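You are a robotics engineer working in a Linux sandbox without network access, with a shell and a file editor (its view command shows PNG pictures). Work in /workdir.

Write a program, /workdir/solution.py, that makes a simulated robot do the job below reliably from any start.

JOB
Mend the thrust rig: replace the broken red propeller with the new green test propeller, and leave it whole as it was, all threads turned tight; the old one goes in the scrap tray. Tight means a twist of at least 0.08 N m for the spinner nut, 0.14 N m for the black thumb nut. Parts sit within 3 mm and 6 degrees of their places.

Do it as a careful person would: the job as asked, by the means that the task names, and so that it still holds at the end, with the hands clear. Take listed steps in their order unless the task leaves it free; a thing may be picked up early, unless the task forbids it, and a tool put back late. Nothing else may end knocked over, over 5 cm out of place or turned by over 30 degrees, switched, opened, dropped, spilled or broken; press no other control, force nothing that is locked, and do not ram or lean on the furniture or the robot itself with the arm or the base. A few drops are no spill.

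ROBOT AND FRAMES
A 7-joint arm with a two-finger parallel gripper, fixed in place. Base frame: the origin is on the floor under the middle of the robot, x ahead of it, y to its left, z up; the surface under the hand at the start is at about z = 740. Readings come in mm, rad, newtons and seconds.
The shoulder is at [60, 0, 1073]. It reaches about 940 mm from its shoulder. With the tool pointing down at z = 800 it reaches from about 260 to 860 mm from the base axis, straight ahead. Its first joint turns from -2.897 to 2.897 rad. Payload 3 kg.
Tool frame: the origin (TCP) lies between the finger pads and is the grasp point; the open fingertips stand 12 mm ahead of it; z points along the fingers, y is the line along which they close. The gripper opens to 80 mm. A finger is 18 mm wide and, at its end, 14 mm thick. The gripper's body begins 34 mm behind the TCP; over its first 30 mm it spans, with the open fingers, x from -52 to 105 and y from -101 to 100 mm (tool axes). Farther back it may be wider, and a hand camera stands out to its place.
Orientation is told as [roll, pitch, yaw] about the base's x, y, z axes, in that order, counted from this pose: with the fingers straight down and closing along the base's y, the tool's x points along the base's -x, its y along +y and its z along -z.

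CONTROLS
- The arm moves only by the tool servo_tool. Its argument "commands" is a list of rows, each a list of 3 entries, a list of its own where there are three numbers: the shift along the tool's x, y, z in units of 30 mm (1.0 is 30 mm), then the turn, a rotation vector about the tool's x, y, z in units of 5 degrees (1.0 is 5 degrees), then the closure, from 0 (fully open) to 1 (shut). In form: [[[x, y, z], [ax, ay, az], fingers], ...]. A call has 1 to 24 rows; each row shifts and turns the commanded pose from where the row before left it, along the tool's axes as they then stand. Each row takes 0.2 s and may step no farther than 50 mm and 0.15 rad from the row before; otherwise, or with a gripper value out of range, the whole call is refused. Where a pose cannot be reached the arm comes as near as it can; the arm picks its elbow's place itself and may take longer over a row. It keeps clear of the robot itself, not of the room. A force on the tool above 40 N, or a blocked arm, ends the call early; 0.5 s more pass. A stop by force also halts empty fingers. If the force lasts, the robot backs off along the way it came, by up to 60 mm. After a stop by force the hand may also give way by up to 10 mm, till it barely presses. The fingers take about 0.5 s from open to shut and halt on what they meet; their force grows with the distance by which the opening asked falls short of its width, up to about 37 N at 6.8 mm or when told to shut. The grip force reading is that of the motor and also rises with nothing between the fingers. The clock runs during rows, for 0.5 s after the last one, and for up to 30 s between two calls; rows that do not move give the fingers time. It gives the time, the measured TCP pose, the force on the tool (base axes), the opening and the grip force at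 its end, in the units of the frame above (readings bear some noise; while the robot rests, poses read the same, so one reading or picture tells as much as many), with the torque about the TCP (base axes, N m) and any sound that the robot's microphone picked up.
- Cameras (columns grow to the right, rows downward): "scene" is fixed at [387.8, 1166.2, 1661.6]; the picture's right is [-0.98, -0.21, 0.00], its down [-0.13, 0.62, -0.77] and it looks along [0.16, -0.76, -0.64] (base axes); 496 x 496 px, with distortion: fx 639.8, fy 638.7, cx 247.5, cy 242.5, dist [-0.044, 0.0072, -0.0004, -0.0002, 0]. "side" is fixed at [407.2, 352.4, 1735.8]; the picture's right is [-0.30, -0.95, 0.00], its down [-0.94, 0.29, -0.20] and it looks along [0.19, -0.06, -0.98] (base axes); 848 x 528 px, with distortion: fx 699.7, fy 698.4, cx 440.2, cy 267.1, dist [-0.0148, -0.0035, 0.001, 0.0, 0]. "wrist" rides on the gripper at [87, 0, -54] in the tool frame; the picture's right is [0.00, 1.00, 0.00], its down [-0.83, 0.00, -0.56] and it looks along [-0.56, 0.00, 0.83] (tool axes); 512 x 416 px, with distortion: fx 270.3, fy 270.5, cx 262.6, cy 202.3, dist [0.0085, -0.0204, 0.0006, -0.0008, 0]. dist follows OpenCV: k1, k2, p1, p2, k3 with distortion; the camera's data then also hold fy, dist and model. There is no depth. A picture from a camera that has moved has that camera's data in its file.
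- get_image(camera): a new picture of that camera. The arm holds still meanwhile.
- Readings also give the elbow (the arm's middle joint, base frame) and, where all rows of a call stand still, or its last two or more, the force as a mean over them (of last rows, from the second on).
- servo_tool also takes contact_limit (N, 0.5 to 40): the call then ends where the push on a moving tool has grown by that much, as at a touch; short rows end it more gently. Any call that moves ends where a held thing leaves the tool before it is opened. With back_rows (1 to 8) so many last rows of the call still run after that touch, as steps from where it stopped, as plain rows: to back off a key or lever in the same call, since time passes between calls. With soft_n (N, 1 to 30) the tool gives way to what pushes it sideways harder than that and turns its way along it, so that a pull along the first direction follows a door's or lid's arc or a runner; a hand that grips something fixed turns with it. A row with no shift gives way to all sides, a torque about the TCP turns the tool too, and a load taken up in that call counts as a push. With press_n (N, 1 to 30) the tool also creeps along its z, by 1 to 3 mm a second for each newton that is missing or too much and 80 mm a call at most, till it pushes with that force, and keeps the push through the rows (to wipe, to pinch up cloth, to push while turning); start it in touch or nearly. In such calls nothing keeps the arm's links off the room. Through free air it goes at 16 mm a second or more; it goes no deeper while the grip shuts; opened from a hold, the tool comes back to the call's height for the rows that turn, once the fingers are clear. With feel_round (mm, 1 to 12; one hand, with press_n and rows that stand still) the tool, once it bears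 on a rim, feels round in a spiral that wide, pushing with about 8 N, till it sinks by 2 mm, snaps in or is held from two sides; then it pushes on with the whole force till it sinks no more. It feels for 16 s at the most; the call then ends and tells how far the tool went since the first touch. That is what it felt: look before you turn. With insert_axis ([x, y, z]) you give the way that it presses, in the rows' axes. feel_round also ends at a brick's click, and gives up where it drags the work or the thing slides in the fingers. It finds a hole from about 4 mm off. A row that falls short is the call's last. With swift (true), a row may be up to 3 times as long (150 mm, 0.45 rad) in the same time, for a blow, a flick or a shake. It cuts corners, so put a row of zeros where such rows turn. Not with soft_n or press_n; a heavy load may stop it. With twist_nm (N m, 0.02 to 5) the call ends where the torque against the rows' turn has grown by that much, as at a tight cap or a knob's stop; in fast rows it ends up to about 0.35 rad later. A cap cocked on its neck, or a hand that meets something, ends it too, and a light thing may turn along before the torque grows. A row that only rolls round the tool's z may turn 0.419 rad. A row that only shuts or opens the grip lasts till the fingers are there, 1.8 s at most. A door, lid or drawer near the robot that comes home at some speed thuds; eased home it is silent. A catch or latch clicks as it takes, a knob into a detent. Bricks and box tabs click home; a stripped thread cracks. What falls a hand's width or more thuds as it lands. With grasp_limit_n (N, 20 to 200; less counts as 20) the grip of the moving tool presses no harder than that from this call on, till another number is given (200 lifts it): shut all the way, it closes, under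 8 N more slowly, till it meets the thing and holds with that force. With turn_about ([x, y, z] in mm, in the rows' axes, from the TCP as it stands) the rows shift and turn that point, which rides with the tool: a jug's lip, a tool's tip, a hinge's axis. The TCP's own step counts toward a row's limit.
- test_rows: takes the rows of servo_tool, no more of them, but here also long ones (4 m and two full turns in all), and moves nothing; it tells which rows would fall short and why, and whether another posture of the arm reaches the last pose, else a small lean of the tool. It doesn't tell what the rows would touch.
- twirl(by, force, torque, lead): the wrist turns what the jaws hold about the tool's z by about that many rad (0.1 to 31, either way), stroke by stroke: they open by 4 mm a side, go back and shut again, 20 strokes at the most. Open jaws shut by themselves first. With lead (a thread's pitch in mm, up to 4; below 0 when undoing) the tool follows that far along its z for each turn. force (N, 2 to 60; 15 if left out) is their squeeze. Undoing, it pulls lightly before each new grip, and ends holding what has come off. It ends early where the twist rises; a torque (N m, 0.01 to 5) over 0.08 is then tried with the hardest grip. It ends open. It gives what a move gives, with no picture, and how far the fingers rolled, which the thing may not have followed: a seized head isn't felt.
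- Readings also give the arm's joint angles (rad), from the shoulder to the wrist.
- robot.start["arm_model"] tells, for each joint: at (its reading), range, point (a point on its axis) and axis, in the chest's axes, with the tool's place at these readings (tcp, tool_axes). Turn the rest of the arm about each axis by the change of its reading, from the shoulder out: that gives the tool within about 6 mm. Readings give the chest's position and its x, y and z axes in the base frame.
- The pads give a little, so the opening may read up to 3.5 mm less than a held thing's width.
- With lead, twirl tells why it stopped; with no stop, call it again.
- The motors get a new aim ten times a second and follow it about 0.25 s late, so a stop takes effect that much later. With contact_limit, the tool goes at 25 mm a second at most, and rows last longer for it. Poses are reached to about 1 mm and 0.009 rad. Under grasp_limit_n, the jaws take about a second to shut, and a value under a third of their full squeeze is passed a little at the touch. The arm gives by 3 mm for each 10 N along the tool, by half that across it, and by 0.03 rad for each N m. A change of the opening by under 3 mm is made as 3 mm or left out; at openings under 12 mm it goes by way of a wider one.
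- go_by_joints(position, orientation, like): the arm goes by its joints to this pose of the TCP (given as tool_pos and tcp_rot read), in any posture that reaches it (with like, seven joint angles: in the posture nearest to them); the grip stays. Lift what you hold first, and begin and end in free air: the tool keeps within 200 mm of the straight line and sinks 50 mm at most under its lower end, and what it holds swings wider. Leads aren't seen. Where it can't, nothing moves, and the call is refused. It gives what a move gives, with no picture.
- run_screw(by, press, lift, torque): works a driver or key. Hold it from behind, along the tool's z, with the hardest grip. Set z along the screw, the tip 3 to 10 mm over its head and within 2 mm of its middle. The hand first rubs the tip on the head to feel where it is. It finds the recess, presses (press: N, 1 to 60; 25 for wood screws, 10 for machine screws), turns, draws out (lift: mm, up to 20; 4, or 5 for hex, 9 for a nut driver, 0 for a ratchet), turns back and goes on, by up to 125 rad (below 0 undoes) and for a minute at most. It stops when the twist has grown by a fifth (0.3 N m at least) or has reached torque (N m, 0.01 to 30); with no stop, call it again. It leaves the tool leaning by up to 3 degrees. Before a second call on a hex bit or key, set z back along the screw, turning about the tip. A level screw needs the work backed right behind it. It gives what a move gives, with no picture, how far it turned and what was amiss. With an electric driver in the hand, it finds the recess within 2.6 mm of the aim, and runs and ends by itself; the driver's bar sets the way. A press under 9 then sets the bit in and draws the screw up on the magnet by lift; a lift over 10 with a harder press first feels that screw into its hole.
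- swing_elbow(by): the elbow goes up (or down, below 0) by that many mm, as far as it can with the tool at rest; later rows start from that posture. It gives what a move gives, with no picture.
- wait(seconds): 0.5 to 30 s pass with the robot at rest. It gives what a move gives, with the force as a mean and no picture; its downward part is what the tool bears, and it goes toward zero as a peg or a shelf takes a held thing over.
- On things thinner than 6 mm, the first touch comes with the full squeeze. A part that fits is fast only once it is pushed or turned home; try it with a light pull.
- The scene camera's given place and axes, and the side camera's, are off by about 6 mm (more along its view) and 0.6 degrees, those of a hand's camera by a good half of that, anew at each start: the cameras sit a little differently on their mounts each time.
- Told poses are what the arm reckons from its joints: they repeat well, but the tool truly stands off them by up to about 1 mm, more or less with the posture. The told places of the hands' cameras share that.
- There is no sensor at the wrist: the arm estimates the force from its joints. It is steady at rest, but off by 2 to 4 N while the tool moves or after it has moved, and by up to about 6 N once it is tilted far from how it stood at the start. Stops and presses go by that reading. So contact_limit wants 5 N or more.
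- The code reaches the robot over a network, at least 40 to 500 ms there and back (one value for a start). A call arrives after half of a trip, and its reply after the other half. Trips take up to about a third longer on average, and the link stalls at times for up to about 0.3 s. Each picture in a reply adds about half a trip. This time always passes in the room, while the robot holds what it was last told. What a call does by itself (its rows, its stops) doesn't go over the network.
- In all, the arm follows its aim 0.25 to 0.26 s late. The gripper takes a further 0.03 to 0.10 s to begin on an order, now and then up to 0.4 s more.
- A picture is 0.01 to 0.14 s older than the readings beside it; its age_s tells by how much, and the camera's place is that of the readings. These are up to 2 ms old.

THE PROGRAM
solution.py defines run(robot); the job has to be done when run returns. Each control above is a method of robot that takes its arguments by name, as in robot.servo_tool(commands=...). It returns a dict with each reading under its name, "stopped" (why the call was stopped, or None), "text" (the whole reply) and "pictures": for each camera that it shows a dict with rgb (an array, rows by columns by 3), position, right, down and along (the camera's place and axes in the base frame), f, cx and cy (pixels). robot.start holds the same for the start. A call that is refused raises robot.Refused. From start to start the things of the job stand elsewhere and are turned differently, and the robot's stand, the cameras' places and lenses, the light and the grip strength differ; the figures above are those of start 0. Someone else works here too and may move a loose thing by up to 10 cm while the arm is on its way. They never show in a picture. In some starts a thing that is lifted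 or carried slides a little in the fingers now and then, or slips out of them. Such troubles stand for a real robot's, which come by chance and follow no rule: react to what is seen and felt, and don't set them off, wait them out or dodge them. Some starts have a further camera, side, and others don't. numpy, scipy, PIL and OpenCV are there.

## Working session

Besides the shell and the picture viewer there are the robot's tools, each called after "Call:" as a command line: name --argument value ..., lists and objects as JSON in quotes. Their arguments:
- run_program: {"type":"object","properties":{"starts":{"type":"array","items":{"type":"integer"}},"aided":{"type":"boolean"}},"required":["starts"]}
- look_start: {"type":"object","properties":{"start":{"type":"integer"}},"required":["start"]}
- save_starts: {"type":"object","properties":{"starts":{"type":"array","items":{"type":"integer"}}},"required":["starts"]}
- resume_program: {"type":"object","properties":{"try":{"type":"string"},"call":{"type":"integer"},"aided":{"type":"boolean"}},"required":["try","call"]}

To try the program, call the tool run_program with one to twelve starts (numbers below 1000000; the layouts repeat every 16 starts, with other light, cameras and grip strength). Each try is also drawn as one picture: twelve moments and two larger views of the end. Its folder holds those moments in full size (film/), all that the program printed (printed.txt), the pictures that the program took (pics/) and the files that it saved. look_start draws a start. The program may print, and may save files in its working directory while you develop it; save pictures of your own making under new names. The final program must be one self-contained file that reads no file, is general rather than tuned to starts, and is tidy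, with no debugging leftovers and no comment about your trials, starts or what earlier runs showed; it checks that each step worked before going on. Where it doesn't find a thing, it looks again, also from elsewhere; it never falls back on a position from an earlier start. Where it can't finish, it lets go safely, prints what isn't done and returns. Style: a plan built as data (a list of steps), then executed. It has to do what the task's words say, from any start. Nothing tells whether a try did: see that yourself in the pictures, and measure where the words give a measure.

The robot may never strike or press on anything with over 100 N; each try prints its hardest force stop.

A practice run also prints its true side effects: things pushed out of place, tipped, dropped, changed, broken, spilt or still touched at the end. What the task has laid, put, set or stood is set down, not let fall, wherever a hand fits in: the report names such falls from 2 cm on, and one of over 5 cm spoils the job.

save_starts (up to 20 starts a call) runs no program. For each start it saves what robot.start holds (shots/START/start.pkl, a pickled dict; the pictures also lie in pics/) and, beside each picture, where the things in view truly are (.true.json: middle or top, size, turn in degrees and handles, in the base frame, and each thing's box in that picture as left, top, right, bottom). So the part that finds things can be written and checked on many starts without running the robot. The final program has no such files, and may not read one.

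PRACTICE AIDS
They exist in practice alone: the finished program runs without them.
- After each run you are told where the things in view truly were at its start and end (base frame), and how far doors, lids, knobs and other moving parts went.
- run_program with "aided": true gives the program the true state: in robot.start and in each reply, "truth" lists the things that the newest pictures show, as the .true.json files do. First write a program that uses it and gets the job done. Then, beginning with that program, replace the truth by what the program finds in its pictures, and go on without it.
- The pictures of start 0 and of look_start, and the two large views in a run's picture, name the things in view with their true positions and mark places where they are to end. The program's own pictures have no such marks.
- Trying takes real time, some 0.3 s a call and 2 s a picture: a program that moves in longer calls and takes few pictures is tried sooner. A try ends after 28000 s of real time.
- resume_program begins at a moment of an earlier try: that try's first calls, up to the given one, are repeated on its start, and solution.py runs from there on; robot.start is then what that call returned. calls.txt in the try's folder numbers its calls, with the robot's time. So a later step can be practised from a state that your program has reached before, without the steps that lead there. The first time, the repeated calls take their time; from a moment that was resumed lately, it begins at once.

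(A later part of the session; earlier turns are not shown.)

View /workdir/view/all_side.png

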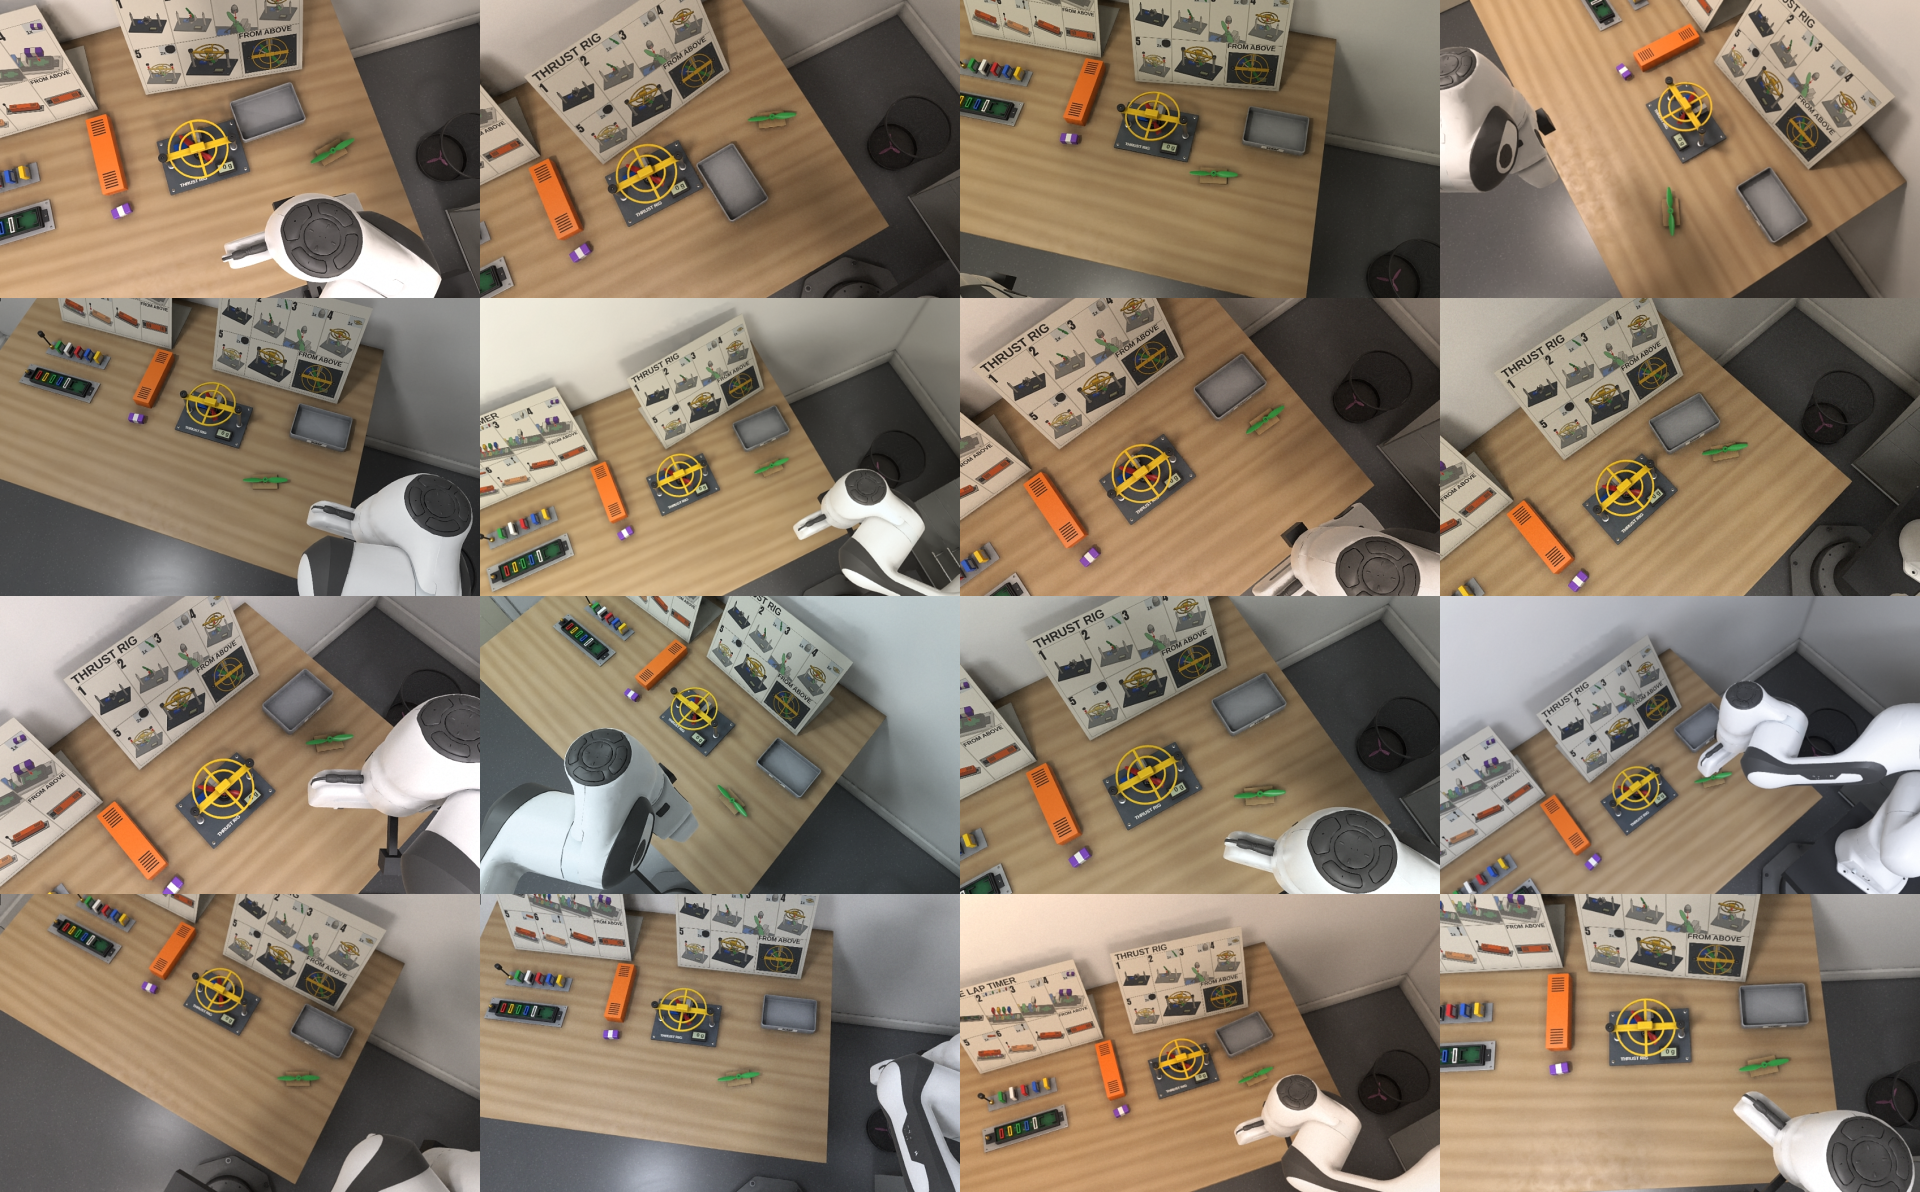

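View /workdir/view/all_scene.png

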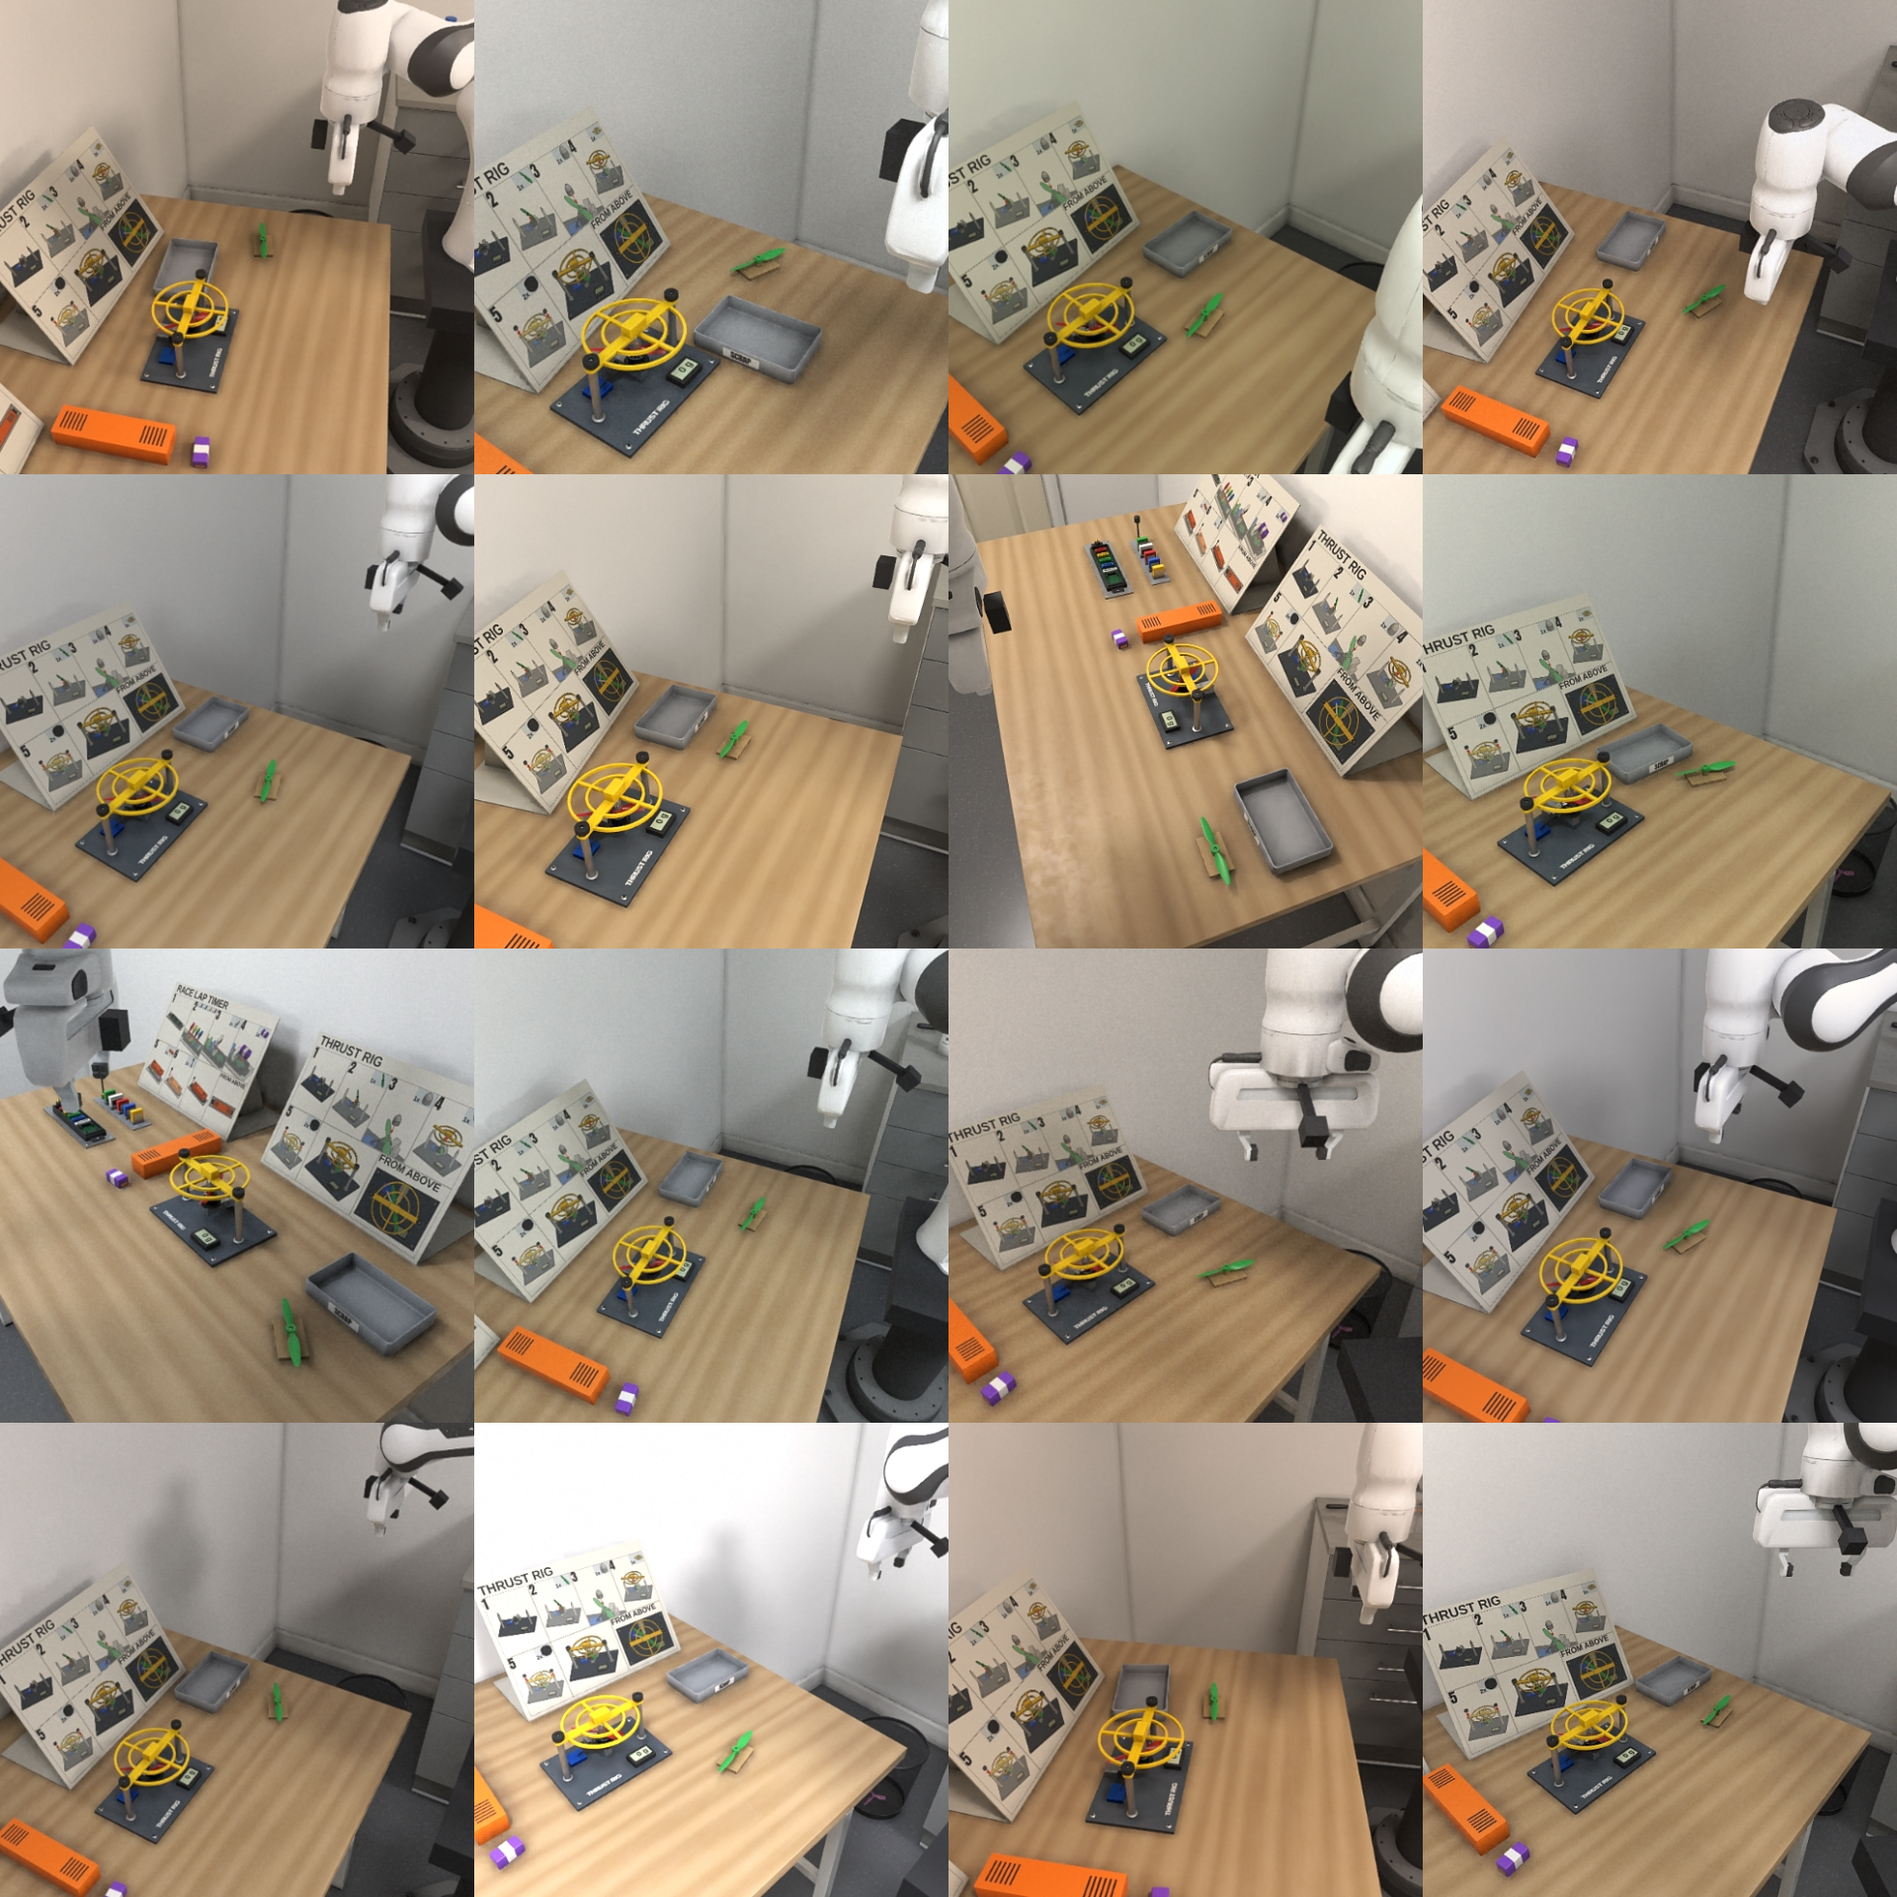

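View /workdir/view/a.png

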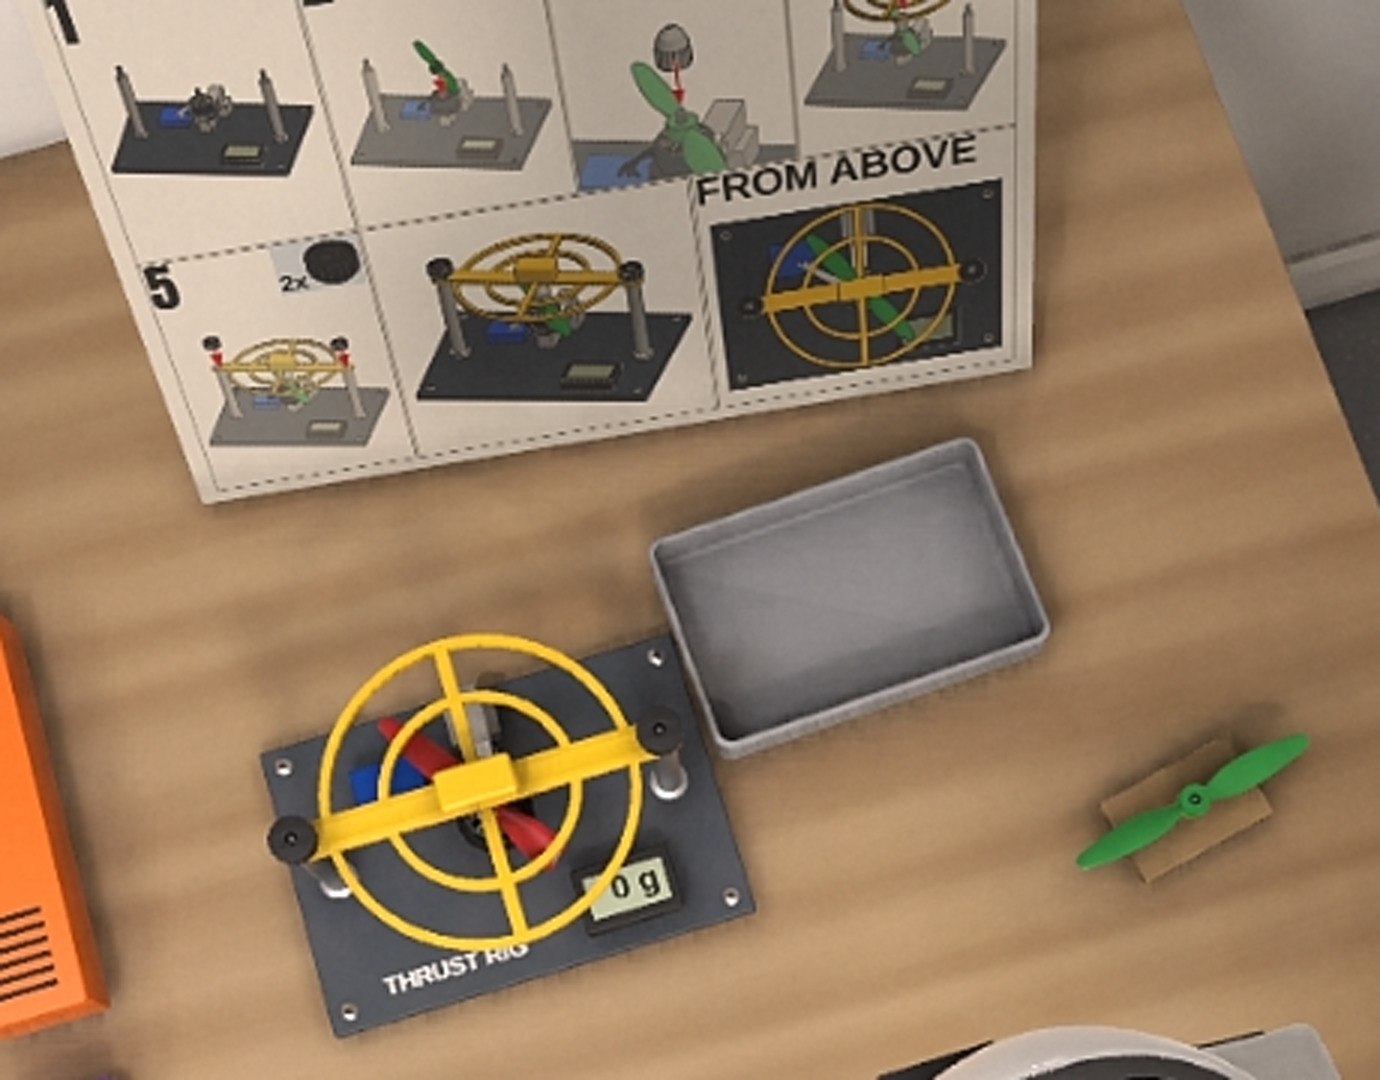

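```bash
cd /workdir; python3 -c "
import pickle,json,glob,numpy as np
np.set_printoptions(precision=1,suppress=True,linewidth=200)
for s in range(16):
    d=pickle.load(open(f'shots/{s}/start.pkl','rb'))
    m=d['arm_model']; P=np.array(m['point'])
    nuts=[t['centre'] for t in json.load(open(f'shots/{s}/pics/000_side.true.json'))['things'] if 'thumb' in t['name']]
    print(s,P[0],P[1],np.linalg.norm(P[3]-P[1]).round(1),np.linalg.norm(P[4]-P[3]).round(1),P[6]-P[5],np.array(m['tcp'])-P[6],[round(float(np.hypot(n[0]-P[0][0],n[1]-P[0][1]))) for n in nuts], d['joint angles'])
"
```

```text
0 [60.  0.  0.] [60.  0.  0.] 326.6 392.7 [  65.5   58.9 -107. ] [   0.    0. -100.] [654, 751] [0.726, -0.351, 0.007, 2.367, 0.003, 1.126, 0.733]
1 [60.  0.  0.] [60.  0.  0.] 326.6 392.8 [  42.3   77.2 -107. ] [   0.1    0.  -100. ] [698, 789] [1.068, -0.117, 0.002, 2.021, 0.0, 1.236, 1.07]
2 [60.  0.  0.] [60.  0.  0.] 326.6 392.8 [  28.4   83.2 -107. ] [   0.    0. -100.] [742, 828] [1.222, -0.047, 0.021, 2.162, 0.0, 1.026, 1.244]
3 [60.  0.  0.] [60.  0.  0.] 326.6 392.8 [  46.6   74.6 -107. ] [   0.    -0.1 -100. ] [723, 821] [1.011, -0.059, 0.002, 2.15, 0.0, 1.051, 1.012]
4 [60.  0.  0.] [60.  0.  0.] 326.6 392.9 [  86.5   16.2 -106.9] [   0.1    0.1 -100. ] [723, 821] [0.216, -0.679, -0.065, 2.7, -0.044, 1.119, 0.185]
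5 [60.  0.  0.] [60.  0.  0.] 326.6 392.7 [  80.6   35.3 -107. ] [   0.    0. -100.] [742, 828] [0.445, -0.613, -0.058, 2.649, -0.038, 1.105, 0.414]
6 [60.  0.  0.] [60.  0.  0.] 326.5 392.7 [  69.6   53.8 -106.9] [   0.1    0.  -100. ] [742, 828] [0.628, -0.365, 0.037, 2.358, 0.014, 1.147, 0.658]
7 [60.  0.  0.] [60.  0.  0.] 326.5 392.7 [  20.    85.5 -107.1] [  -0.1   -0.1 -100. ] [723, 821] [1.323, -0.447, 0.03, 2.599, 0.016, 0.991, 1.34]
8 [60.  0.  0.] [60.  0.  0.] 326.6 392.8 [  55.6   68.1 -107.1] [   0.    0. -100.] [686, 722] [0.876, -0.342, 0.01, 2.316, 0.003, 1.169, 0.887]
9 [60.  0.  0.] [60.  0.  0.] 326.6 392.8 [  77.4   41.9 -107. ] [   0.1    0.  -100. ] [631, 719] [0.468, -0.682, 0.047, 2.538, 0.031, 1.285, 0.496]
10 [60.  0.  0.] [60.  0.  0.] 326.6 392.7 [  23.1   84.8 -107.1] [   0.    0. -100.] [671, 742] [1.297, -0.602, 0.016, 2.55, 0.009, 1.196, 1.306]
11 [60.  0.  0.] [60.  0.  0.] 326.6 392.8 [  78.4   39.9 -107.1] [  -0.1    0.  -100. ] [654, 751] [0.461, -0.293, 0.012, 2.41, 0.005, 1.025, 0.471]
12 [60.  0.  0.] [60.  0.  0.] 326.6 392.7 [  80.4  -35.9 -107. ] [   0.    0. -100.] [676, 759] [-0.353, -0.403, -0.087, 2.309, -0.035, 1.234, -0.419]
13 [60.  0.  0.] [60.  0.  0.] 326.6 392.8 [  85.2  -21.7 -107. ] [   0.    0. -100.] [698, 789] [-0.091, -0.346, -0.22, 2.485, -0.089, 0.997, -0.25]
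14 [60.  0.  0.] [60.  0.  0.] 326.6 392.8 [  68.7   55.  -107. ] [   0.    0. -100.] [742, 828] [0.672, -0.333, 0.003, 2.506, 0.002, 0.967, 0.675]
15 [60.  0.  0.] [60.  0.  0.] 326.6 392.8 [  59.9   64.6 -107. ] [   0.    0. -100.] [705, 761] [0.806, -0.485, 0.023, 2.368, 0.01, 1.258, 0.822]
```

```bash
cd /workdir; mkdir -p dev; cat > dev/base.py <<'EOF'
import numpy as np, cv2, time, pickle
from scipy.spatial.transform import Rotation as Rot
np.set_printoptions(precision=2,suppress=True,linewidth=200)
R0=np.diag([-1.,1.,-1.])
def Rz(a): return Rot.from_euler('z',a).as_matrix()
def down(yaw): return Rz(yaw)@R0
class Arm:
    def __init__(s,robot):
        s.r=robot; s.last=robot.start; s.cl=1-robot.start['opening']/80; s.cl=min(max(s.cl,0),1); s.n=0
    @property
    def p(s): return np.array(s.last['tool_pos'],float)
    @property
    def R(s): return Rot.from_euler('xyz',s.last['tcp_rot']).as_matrix()@R0
    def call(s,name,quiet=False,**k):
        t=time.time()
        r=getattr(s.r,name)(**k)
        if 'tool_pos' in r: s.last=r
        if not quiet: print('>>',name,{a:b for a,b in k.items() if a!='commands'},'%.1fs'%(time.time()-t),list(r.get('pictures',{})),'\n   ',' | '.join(l for l in r['text'].split('\n') if not l.startswith(('chest','elbow'))))
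        return r
    def rows(s,p,R,step=45,astep=0.14,n=None,p0=None,Ra=None):
        p0=s.p if p0 is None else p0; Ra=s.R if Ra is None else Ra
        d=np.asarray(p,float)-p0; w=Rot.from_matrix(Ra.T@R).as_rotvec()
        n=n or int(max(1,np.ceil(np.linalg.norm(d)/step),np.ceil(np.linalg.norm(w)/astep)))
        out=[];Rc=Ra
        for i in range(n):
            out.append([(Rc.T@d/n/30).tolist(),(w/n/np.radians(5)).tolist(),float(s.cl)])
            Rc=Rc@Rot.from_rotvec(w/n).as_matrix()
        return out
    def move(s,p,R=None,step=45,astep=0.14,hold=0,**k):
        R=s.R if R is None else R
        rows=s.rows(p,R,step,astep)+[[[0,0,0],[0,0,0],float(s.cl)]]*hold
        while rows:
            r=s.call('servo_tool',commands=rows[:24],**k); rows=rows[24:]
            if r['stopped']: break
        print('    err',s.p-np.array(p),np.degrees(Rot.from_matrix(s.R@R.T).as_rotvec()))
        return r
    def grip(s,w,**k):
        s.cl=float(np.clip(1-w/80,0,1))
        return s.call('servo_tool',commands=[[[0,0,0],[0,0,0],s.cl]],**k)
    def snap(s,name,cam='wrist'):
        r=s.call('get_image',quiet=True,camera=cam)
        pic=r['pictures'][cam]
        pickle.dump(dict(pic=pic,p=s.p,R=s.R,opening=s.last['opening'],truth=r.get('truth')),open(name+'.pkl','wb'))
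        cv2.imwrite(name+'.png',pic['rgb'][:,:,::-1])
        return pic
def things(robot,name):
    T=robot.start['truth']
    if isinstance(T,dict): T=T.get('things',T)
    return [t for t in T if name in t['name']]
EOF
cat > dev/e1.py <<'EOF'
def run(robot):
    a=Arm(robot)
    print(robot.start['truth'])
    c=np.array([625,412,850.])
    a.move(c+[-60,0,150],down(0))
    a.snap('rig_hi')
    a.move(c+[0,-82,40],down(0))
    a.snap('nut_a')
    a.move(c+[0,-82,20],down(0))
    a.snap('nut_a2')
    a.move(c+[0,-82,60],down(0))
    a.move(c+[0,0,50],down(0))
    a.snap('guard')
    a.move([540,96,900],down(0))
    a.move([540,96,800],down(np.radians(12)))
    a.snap('green')
    a.move([540,96,800],down(np.radians(102)))
    a.snap('green2')
    R=Rot.from_euler('y',-45,degrees=True).as_matrix()@down(0)
    a.move([480,300,900],down(0))
    a.move([490,412,840],R)
    a.snap('rig_side')
    a.move([530,412,815],R)
    a.snap('rig_side2')
EOF
cat dev/base.py dev/e1.py > solution.py
```

```text
(no output)
```

Call:
run_program --starts '[0]' --aided true

```text
start 0: the program ran to its end; ended at 20 s after 19 calls; force stops 0; side effects: none; picture: runs/002_start0/film.png
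truly, at the start (base frame, mm): green test propeller middle [540.0, 96.0, 762.0], turned -78.0 degrees; propeller guard middle [625.0, 412.0, 850.0], turned -90.0 degrees; spinner nut middle [625.0, 412.0, 826.0], turned -90.0 degrees; black thumb nut middle [625.0, 330.0, 850.0], turned -90.0 degrees; black thumb nut middle [625.0, 494.0, 850.0], turned -90.0 degrees; broken red propeller middle [634.0, 418.0, 811.0], turned -145.0 degrees; scrap tray top [686.0, 221.0, 744.0], turned 92.0 degrees; propeller peg middle [540.0, 96.0, 753.0], turned -78.0 degrees
truly, at the end (base frame, mm): green test propeller middle [540.0, 96.0, 762.0], turned -78.0 degrees; propeller guard middle [625.0, 412.0, 850.0], turned -90.0 degrees; spinner nut middle [625.0, 412.0, 826.0], turned -90.0 degrees; black thumb nut middle [625.0, 330.0, 850.0], turned -90.0 degrees; black thumb nut middle [625.0, 494.0, 850.0], turned -90.0 degrees; broken red propeller middle [634.0, 418.0, 811.0], turned -145.0 degrees; scrap tray top [686.0, 221.0, 744.0], turned 92.0 degrees; timer battery middle [550.0, 640.0, 751.0], turned -82.0 degrees; scrap tray middle [686.0, 221.0, 755.0], turned 92.0 degrees; timer cover middle [698.0, 642.0, 758.0], turned 0.0 degrees; propeller peg middle [540.0, 96.0, 753.0], turned -78.0 degrees; thrust rig leaflet middle [899.0, 291.0, 873.0], turned -97.0 degrees
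0, 0.0] | force: [0.3, 0.0, -0.8] | torque: [0.1, -0.11, 0.11] | opening: 80.0 | gripper_force: 0.0 | joint angles: [0.637, 0.649, -0.007, 1.573, 0.002, 0.922, 0.632] | joints allow a turn about the tool's z of: [1.745, -4.712]
    err [0.  0.8 0.3] [-0.17  0.    0.  ]
>> servo_tool {} 1.3s [] 
    t: 8.8 | tool_pos: [539.2, 96.3, 899.3] | tcp_rot: [0.004, -0.002, 0.002] | force: [-0.3, 0.6, -0.3] | torque: [0.06, -0.12, 0.09] | opening: 80.0 | gripper_force: 0.0 | joint angles: [0.323, 0.112, -0.122, 2.436, 0.03, 0.592, 0.173] | joints allow a turn about the tool's z of: [1.92, -3.84]
    err [-0.8  0.3 -0.7] [ 0.23 -0.11  0.11]
>> servo_tool {} 0.6s [] 
    t: 10.0 | tool_pos: [539.7, 95.5, 799.4] | tcp_rot: [0.002, 0.0, 0.204] | force: [-0.9, 0.1, 1.3] | torque: [-0.02, -0.16, 0.13] | opening: 80.0 | gripper_force: 0.0 | joint angles: [0.312, 0.372, -0.099, 2.417, 0.11, 0.356, -0.089] | joints allow a turn about the tool's z of: [2.793, -4.363]
    err [-0.3 -0.5 -0.6] [ 0.11  0.02 -0.31]
>> servo_tool {} 1.5s [] 
    t: 13.2 | tool_pos: [540.0, 95.2, 799.8] | tcp_rot: [0.004, 0.001, 1.783] | force: [-0.6, 0.1, 0.5] | torque: [0.03, -0.29, 0.2] | opening: 80.0 | gripper_force: 0.0 | joint angles: [-0.04, 0.379, 0.204, 2.412, -0.213, 0.37, -1.433] | joints allow a turn about the tool's z of: [4.363, -2.793]
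    err [ 0.  -0.8 -0.2] [-0.1   0.21  0.16]
>> servo_tool {} 1.8s [] 
    t: 16.5 | tool_pos: [480.5, 300.4, 899.4] | tcp_rot: [-0.007, -0.005, -0.005] | force: [0.0, -0.2, -1.5] | torque: [0.04, -0.09, 0.14] | opening: 80.0 | gripper_force: 0.0 | joint angles: [0.522, 0.178, 0.099, 2.339, -0.044, 0.625, 0.661] | joints allow a turn about the tool's z of: [1.396, -4.363]
    err [ 0.5  0.4 -0.6] [-0.4  -0.29 -0.29]
>> servo_tool {} 1.4s [] 
    t: 18.7 | tool_pos: [488.8, 412.8, 840.1] | tcp_rot: [0.009, -0.784, 0.003] | force: [-1.0, -0.2, 0.4] | torque: [-0.01, -0.26, -0.05] | opening: 80.0 | gripper_force: 0.2 | joint angles: [1.801, 0.826, -1.063, 2.224, -1.004, -0.035, 2.087] | joints allow a turn about the tool's z of: [1.92, -5.934]
    err [-1.2  0.8  0.1] [0.36 0.08 0.54]
>> servo_tool {} 0.8s [] 
    t: 20.0 | tool_pos: [530.6, 411.0, 814.4] | tcp_rot: [-0.004, -0.782, -0.003] | force: [-1.2, 1.0, -0.2] | torque: [-0.1, -0.47, -0.02] | opening: 80.0 | gripper_force: 0.0 | joint angles: [1.672, 0.93, -0.993, 2.131, -0.822, -0.077, 1.936] | joints allow a turn about the tool's z of: [1.92, -5.934]
    err [ 0.6 -1.  -0.6] [-0.16  0.19 -0.33]
```

```bash
cd /workdir; ls runs/002_start0 runs/002_start0/*/; head -c 3500 runs/002_start0/printed.txt; cat runs/002_start0/calls.txt | head -8 | cut -c1-200
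cat > dev/mont.py <<'EOF'
import sys,cv2,numpy as np
# usage: mont.py out cols scale files...
out,cols,sc=sys.argv[1],int(sys.argv[2]),float(sys.argv[3])
ims=[]
for f in sys.argv[4:]:
    crop=None
    if '@' in f: f,crop=f.split('@'); crop=list(map(int,crop.split(',')))
    im=cv2.imread(f)
    if crop: im=im[crop[1]:crop[3],crop[0]:crop[2]]
    im=cv2.resize(im,None,fx=sc,fy=sc,interpolation=cv2.INTER_CUBIC if sc>1 else cv2.INTER_AREA)
    cv2.putText(im,f.split('/')[-1][:-4],(3,14),0,0.5,(255,0,255),1)
    ims.append(im)
h=max(i.shape[0] for i in ims);w=max(i.shape[1] for i in ims)
ims=[cv2.copyMakeBorder(i,0,h-i.shape[0],0,w-i.shape[1],0) for i in ims]
while len(ims)%cols: ims.append(np.zeros_like(ims[0]))
cv2.imwrite(out,np.vstack([np.hstack(ims[i:i+cols]) for i in range(0,len(ims),cols)]))
EOF
cd runs/002_start0; python3 ../../dev/mont.py ../../view/a.png 3 1.3 rig_hi.png nut_a2.png guard.png green.png green2.png rig_side2.png
```

```text
runs/002_start0:
calls.txt
film
film.png
green.pkl
green.png
green2.pkl
green2.png
guard.pkl
guard.png
nut_a.pkl
nut_a.png
nut_a2.pkl
nut_a2.png
pics
printed.txt
rig_hi.pkl
rig_hi.png
rig_side.pkl
rig_side.png
rig_side2.pkl
rig_side2.png
solution.py

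runs/002_start0/film/:
00_0s.png
01_0s.png
02_6s.png
03_6s.png
04_6s.png
05_13s.png
06_13s.png
07_19s.png
08_19s.png
09_19s.png
10_20s.png
11_20s.png

runs/002_start0/pics/:
000_scene.json
000_scene.png
000_side.json
000_side.png
000_wrist.json
000_wrist.png
002_wrist.json
002_wrist.png
004_wrist.json
004_wrist.png
006_wrist.json
006_wrist.png
010_wrist.json
010_wrist.png
013_wrist.json
013_wrist.png
016_wrist.json
016_wrist.png
020_wrist.json
020_wrist.png
022_wrist.json
022_wrist.png
[{'name': 'green test propeller', 'centre': [540.0, 96.0, 762.0], 'size': [127.0, 15.0, 9.0], 'yaw': -78.0, 'tilt': 0, 'foot_top_z': [758.0, 767.0]}, {'name': 'propeller guard', 'centre': [625.0, 412.0, 850.0], 'size': [182.0, 137.0, 22.0], 'yaw': -90.0, 'tilt': 0, 'foot_top_z': [839.0, 861.0]}, {'name': 'spinner nut', 'centre': [625.0, 412.0, 826.0], 'size': [16.0, 16.0, 21.0], 'yaw': -90.0, 'tilt': 0, 'foot_top_z': [816.0, 837.0]}, {'name': 'black thumb nut', 'centre': [625.0, 330.0, 850.0], 'size': [21.0, 20.0, 12.0], 'yaw': -90.0, 'tilt': 0, 'foot_top_z': [844.0, 856.0]}, {'name': 'black thumb nut', 'centre': [625.0, 494.0, 850.0], 'size': [21.0, 20.0, 12.0], 'yaw': -90.0, 'tilt': 0, 'foot_top_z': [844.0, 856.0]}, {'name': 'broken red propeller', 'centre': [634.0, 418.0, 811.0], 'size': [104.0, 15.0, 9.0], 'yaw': -145.0, 'tilt': 0, 'foot_top_z': [806.0, 815.0]}, {'name': 'scrap tray', 'top': [686.0, 221.0, 744.0], 'size': [158.0, 98.0], 'yaw': 92.0}, {'name': 'propeller peg', 'centre': [540.0, 96.0, 753.0], 'size': [72.0, 44.0, 26.0], 'yaw': -78.0, 'tilt': 0, 'foot_top_z': [740.0, 766.0]}]
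>> servo_tool {} 1.0s [] 
    t: 1.8 | tool_pos: [565.3, 411.9, 1000.9] | tcp_rot: [-0.001, 0.002, 0.0] | force: [0.1, 0.4, 0.0] | torque: [-0.08, -0.16, 0.11] | opening: 80.0 | gripper_force: 0.0 | joint angles: [0.682, 0.379, 0.002, 1.735, 0.0, 1.03, 0.684] | joints allow a turn about the tool's z of: [1.396, -4.538]
    err [ 0.3 -0.1  0.9] [-0.06  0.11  0.  ]
>> servo_tool {} 0.9s [] 
    t: 3.4 | tool_pos: [624.9, 330.1, 890.0] | tcp_rot: [0.002, 0.0, 0.002] | force: [-0.9, 0.0, -0.1] | torque: [-0.06, -0.22, 0.03] | opening: 80.0 | gripper_force: 0.1 | joint angles: [0.555, 0.534, -0.03, 1.801, 0.024, 0.806, 0.513] | joints allow a turn about the tool's z of: [2.094, -4.712]
    err [-0.1  0.1  0. ] [0.11 0.   0.11]
>> servo_tool {} 0.6s [] 
    t: 4.4 | tool_pos: [625.3, 329.9, 869.0] | tcp_rot: [0.0, 0.0, 0.0] | force: [-0.5, -0.2, 0.6] | torque: [0.17, -0.22, 0.04] | opening: 80.0 | gripper_force: 0.1 | joint angles: [0.555, 0.571, -0.03, 1.801, 0.023, 0.77, 0.515] | joints allow a turn about the tool's z of: [2.094, -4.712]
    err [ 0.3 -0.1 -1. ] [0. 0. 0.]
>> servo_tool {} 0.5s [] 
    t: 5.5 | tool_pos: [624.9, 329.7, 910.8] | tcp_rot: [0.0, -0.002, 0.0] | force: [-0.6, -0.2, -0.9] | torque: [-0.03, -0.22, 0.05] | opening: 80.0 | gripper_force: 0.0 | joint angles: [0.555, 0.501, -0.03, 1.796, 0.019, 0.845, 0.517] | joints allow a turn about the tool's z of: [2.094, -4.712]
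    err [-0.1 -0.3  0.8] [ 0.   -0.11  0.  ]
>> servo_tool {} 0.6s [] 
    t: 6.5 | tool_pos: [625.0, 412.8, 900.3] | tcp_rot: [-0.003, 0.0, 0.0] | force: [0.3, 0.0, -0.8] | torque: [0.1, -0.11, 0.11] | opening: 80.0 | gripper_force: 0.0 | joint angles: [0.637, 0.649, -0.007, 1.573, 0.002, 0.922, 0.632] | joints allow a turn about the tool's z of: [1.745, -4.712]
    err [0.  0.8 0.3] [-0.17  0.    0.  ]
>> servo_tool {} 1.3s [] 
    t: 8.8 | tool_pos: [539.2, 96.3, 899.3] | tcp_rot: [0.004, -0.002, 0.002] | force: [-0.3, 0.6, -0.3] | torque: [0.06, -0.12, 0.09] | opening: 80.0 | gripper_force: 0.0 | joint angles: [0.323, 0.112, -0.122, 2.436, 0.03, 0.592, 0.173] | joints allow a turn about the tool's z of: [1.92, -3.84]
    err [-0.8  0.3 -0.7] [ 0.23 -0.11  0.11]
>> servo_tool {} 0.6s [] 
    t: 10.0 | tool_pos: [539.7, 95.5, 799.4] | tcp_rot: [0.002, 0.0, 0.204] | force: [-0.9, 0.1, 1.3] | torque: [-0.02, -0.16, 0.13] | opening: 80.0 | gripper_force: 0.0 | joint1 1.8 s servo_tool
2 1.9 s get_image
3 3.4 s servo_tool
4 3.4 s get_image
5 4.4 s servo_tool
6 4.7 s get_image
7 5.5 s servo_tool
8 6.5 s servo_tool
```

View /workdir/view/a.png

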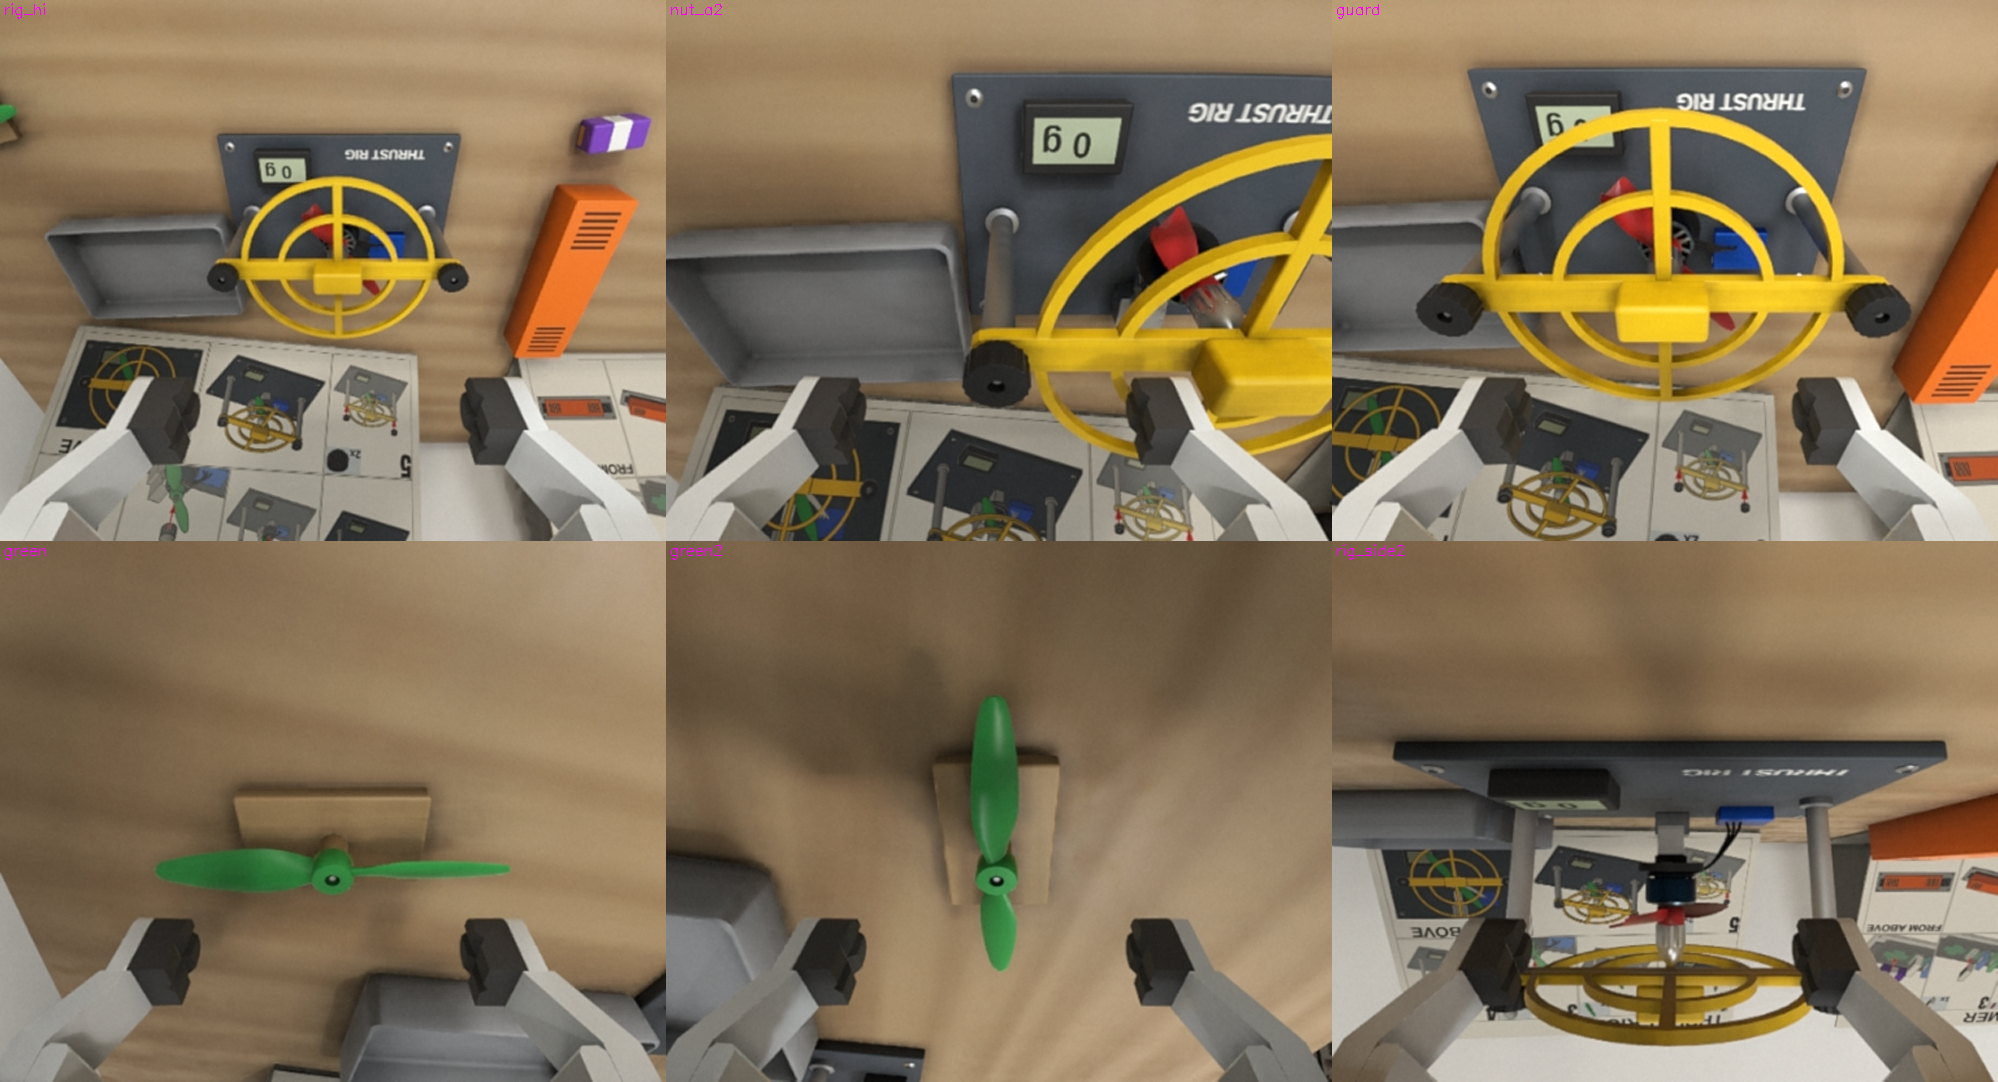

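```bash
cd /workdir/runs/002_start0; python3 ../../dev/mont.py ../../view/a.png 3 3.6 rig_side2.png@180,190,340,400 nut_a2.png@180,220,340,340 nut_a2.png@350,150,510,340  green.png@180,180,340,300 green2.png@180,200,340,320 nut_a2.png@330,280,490,416
```

```text
(no output)
```

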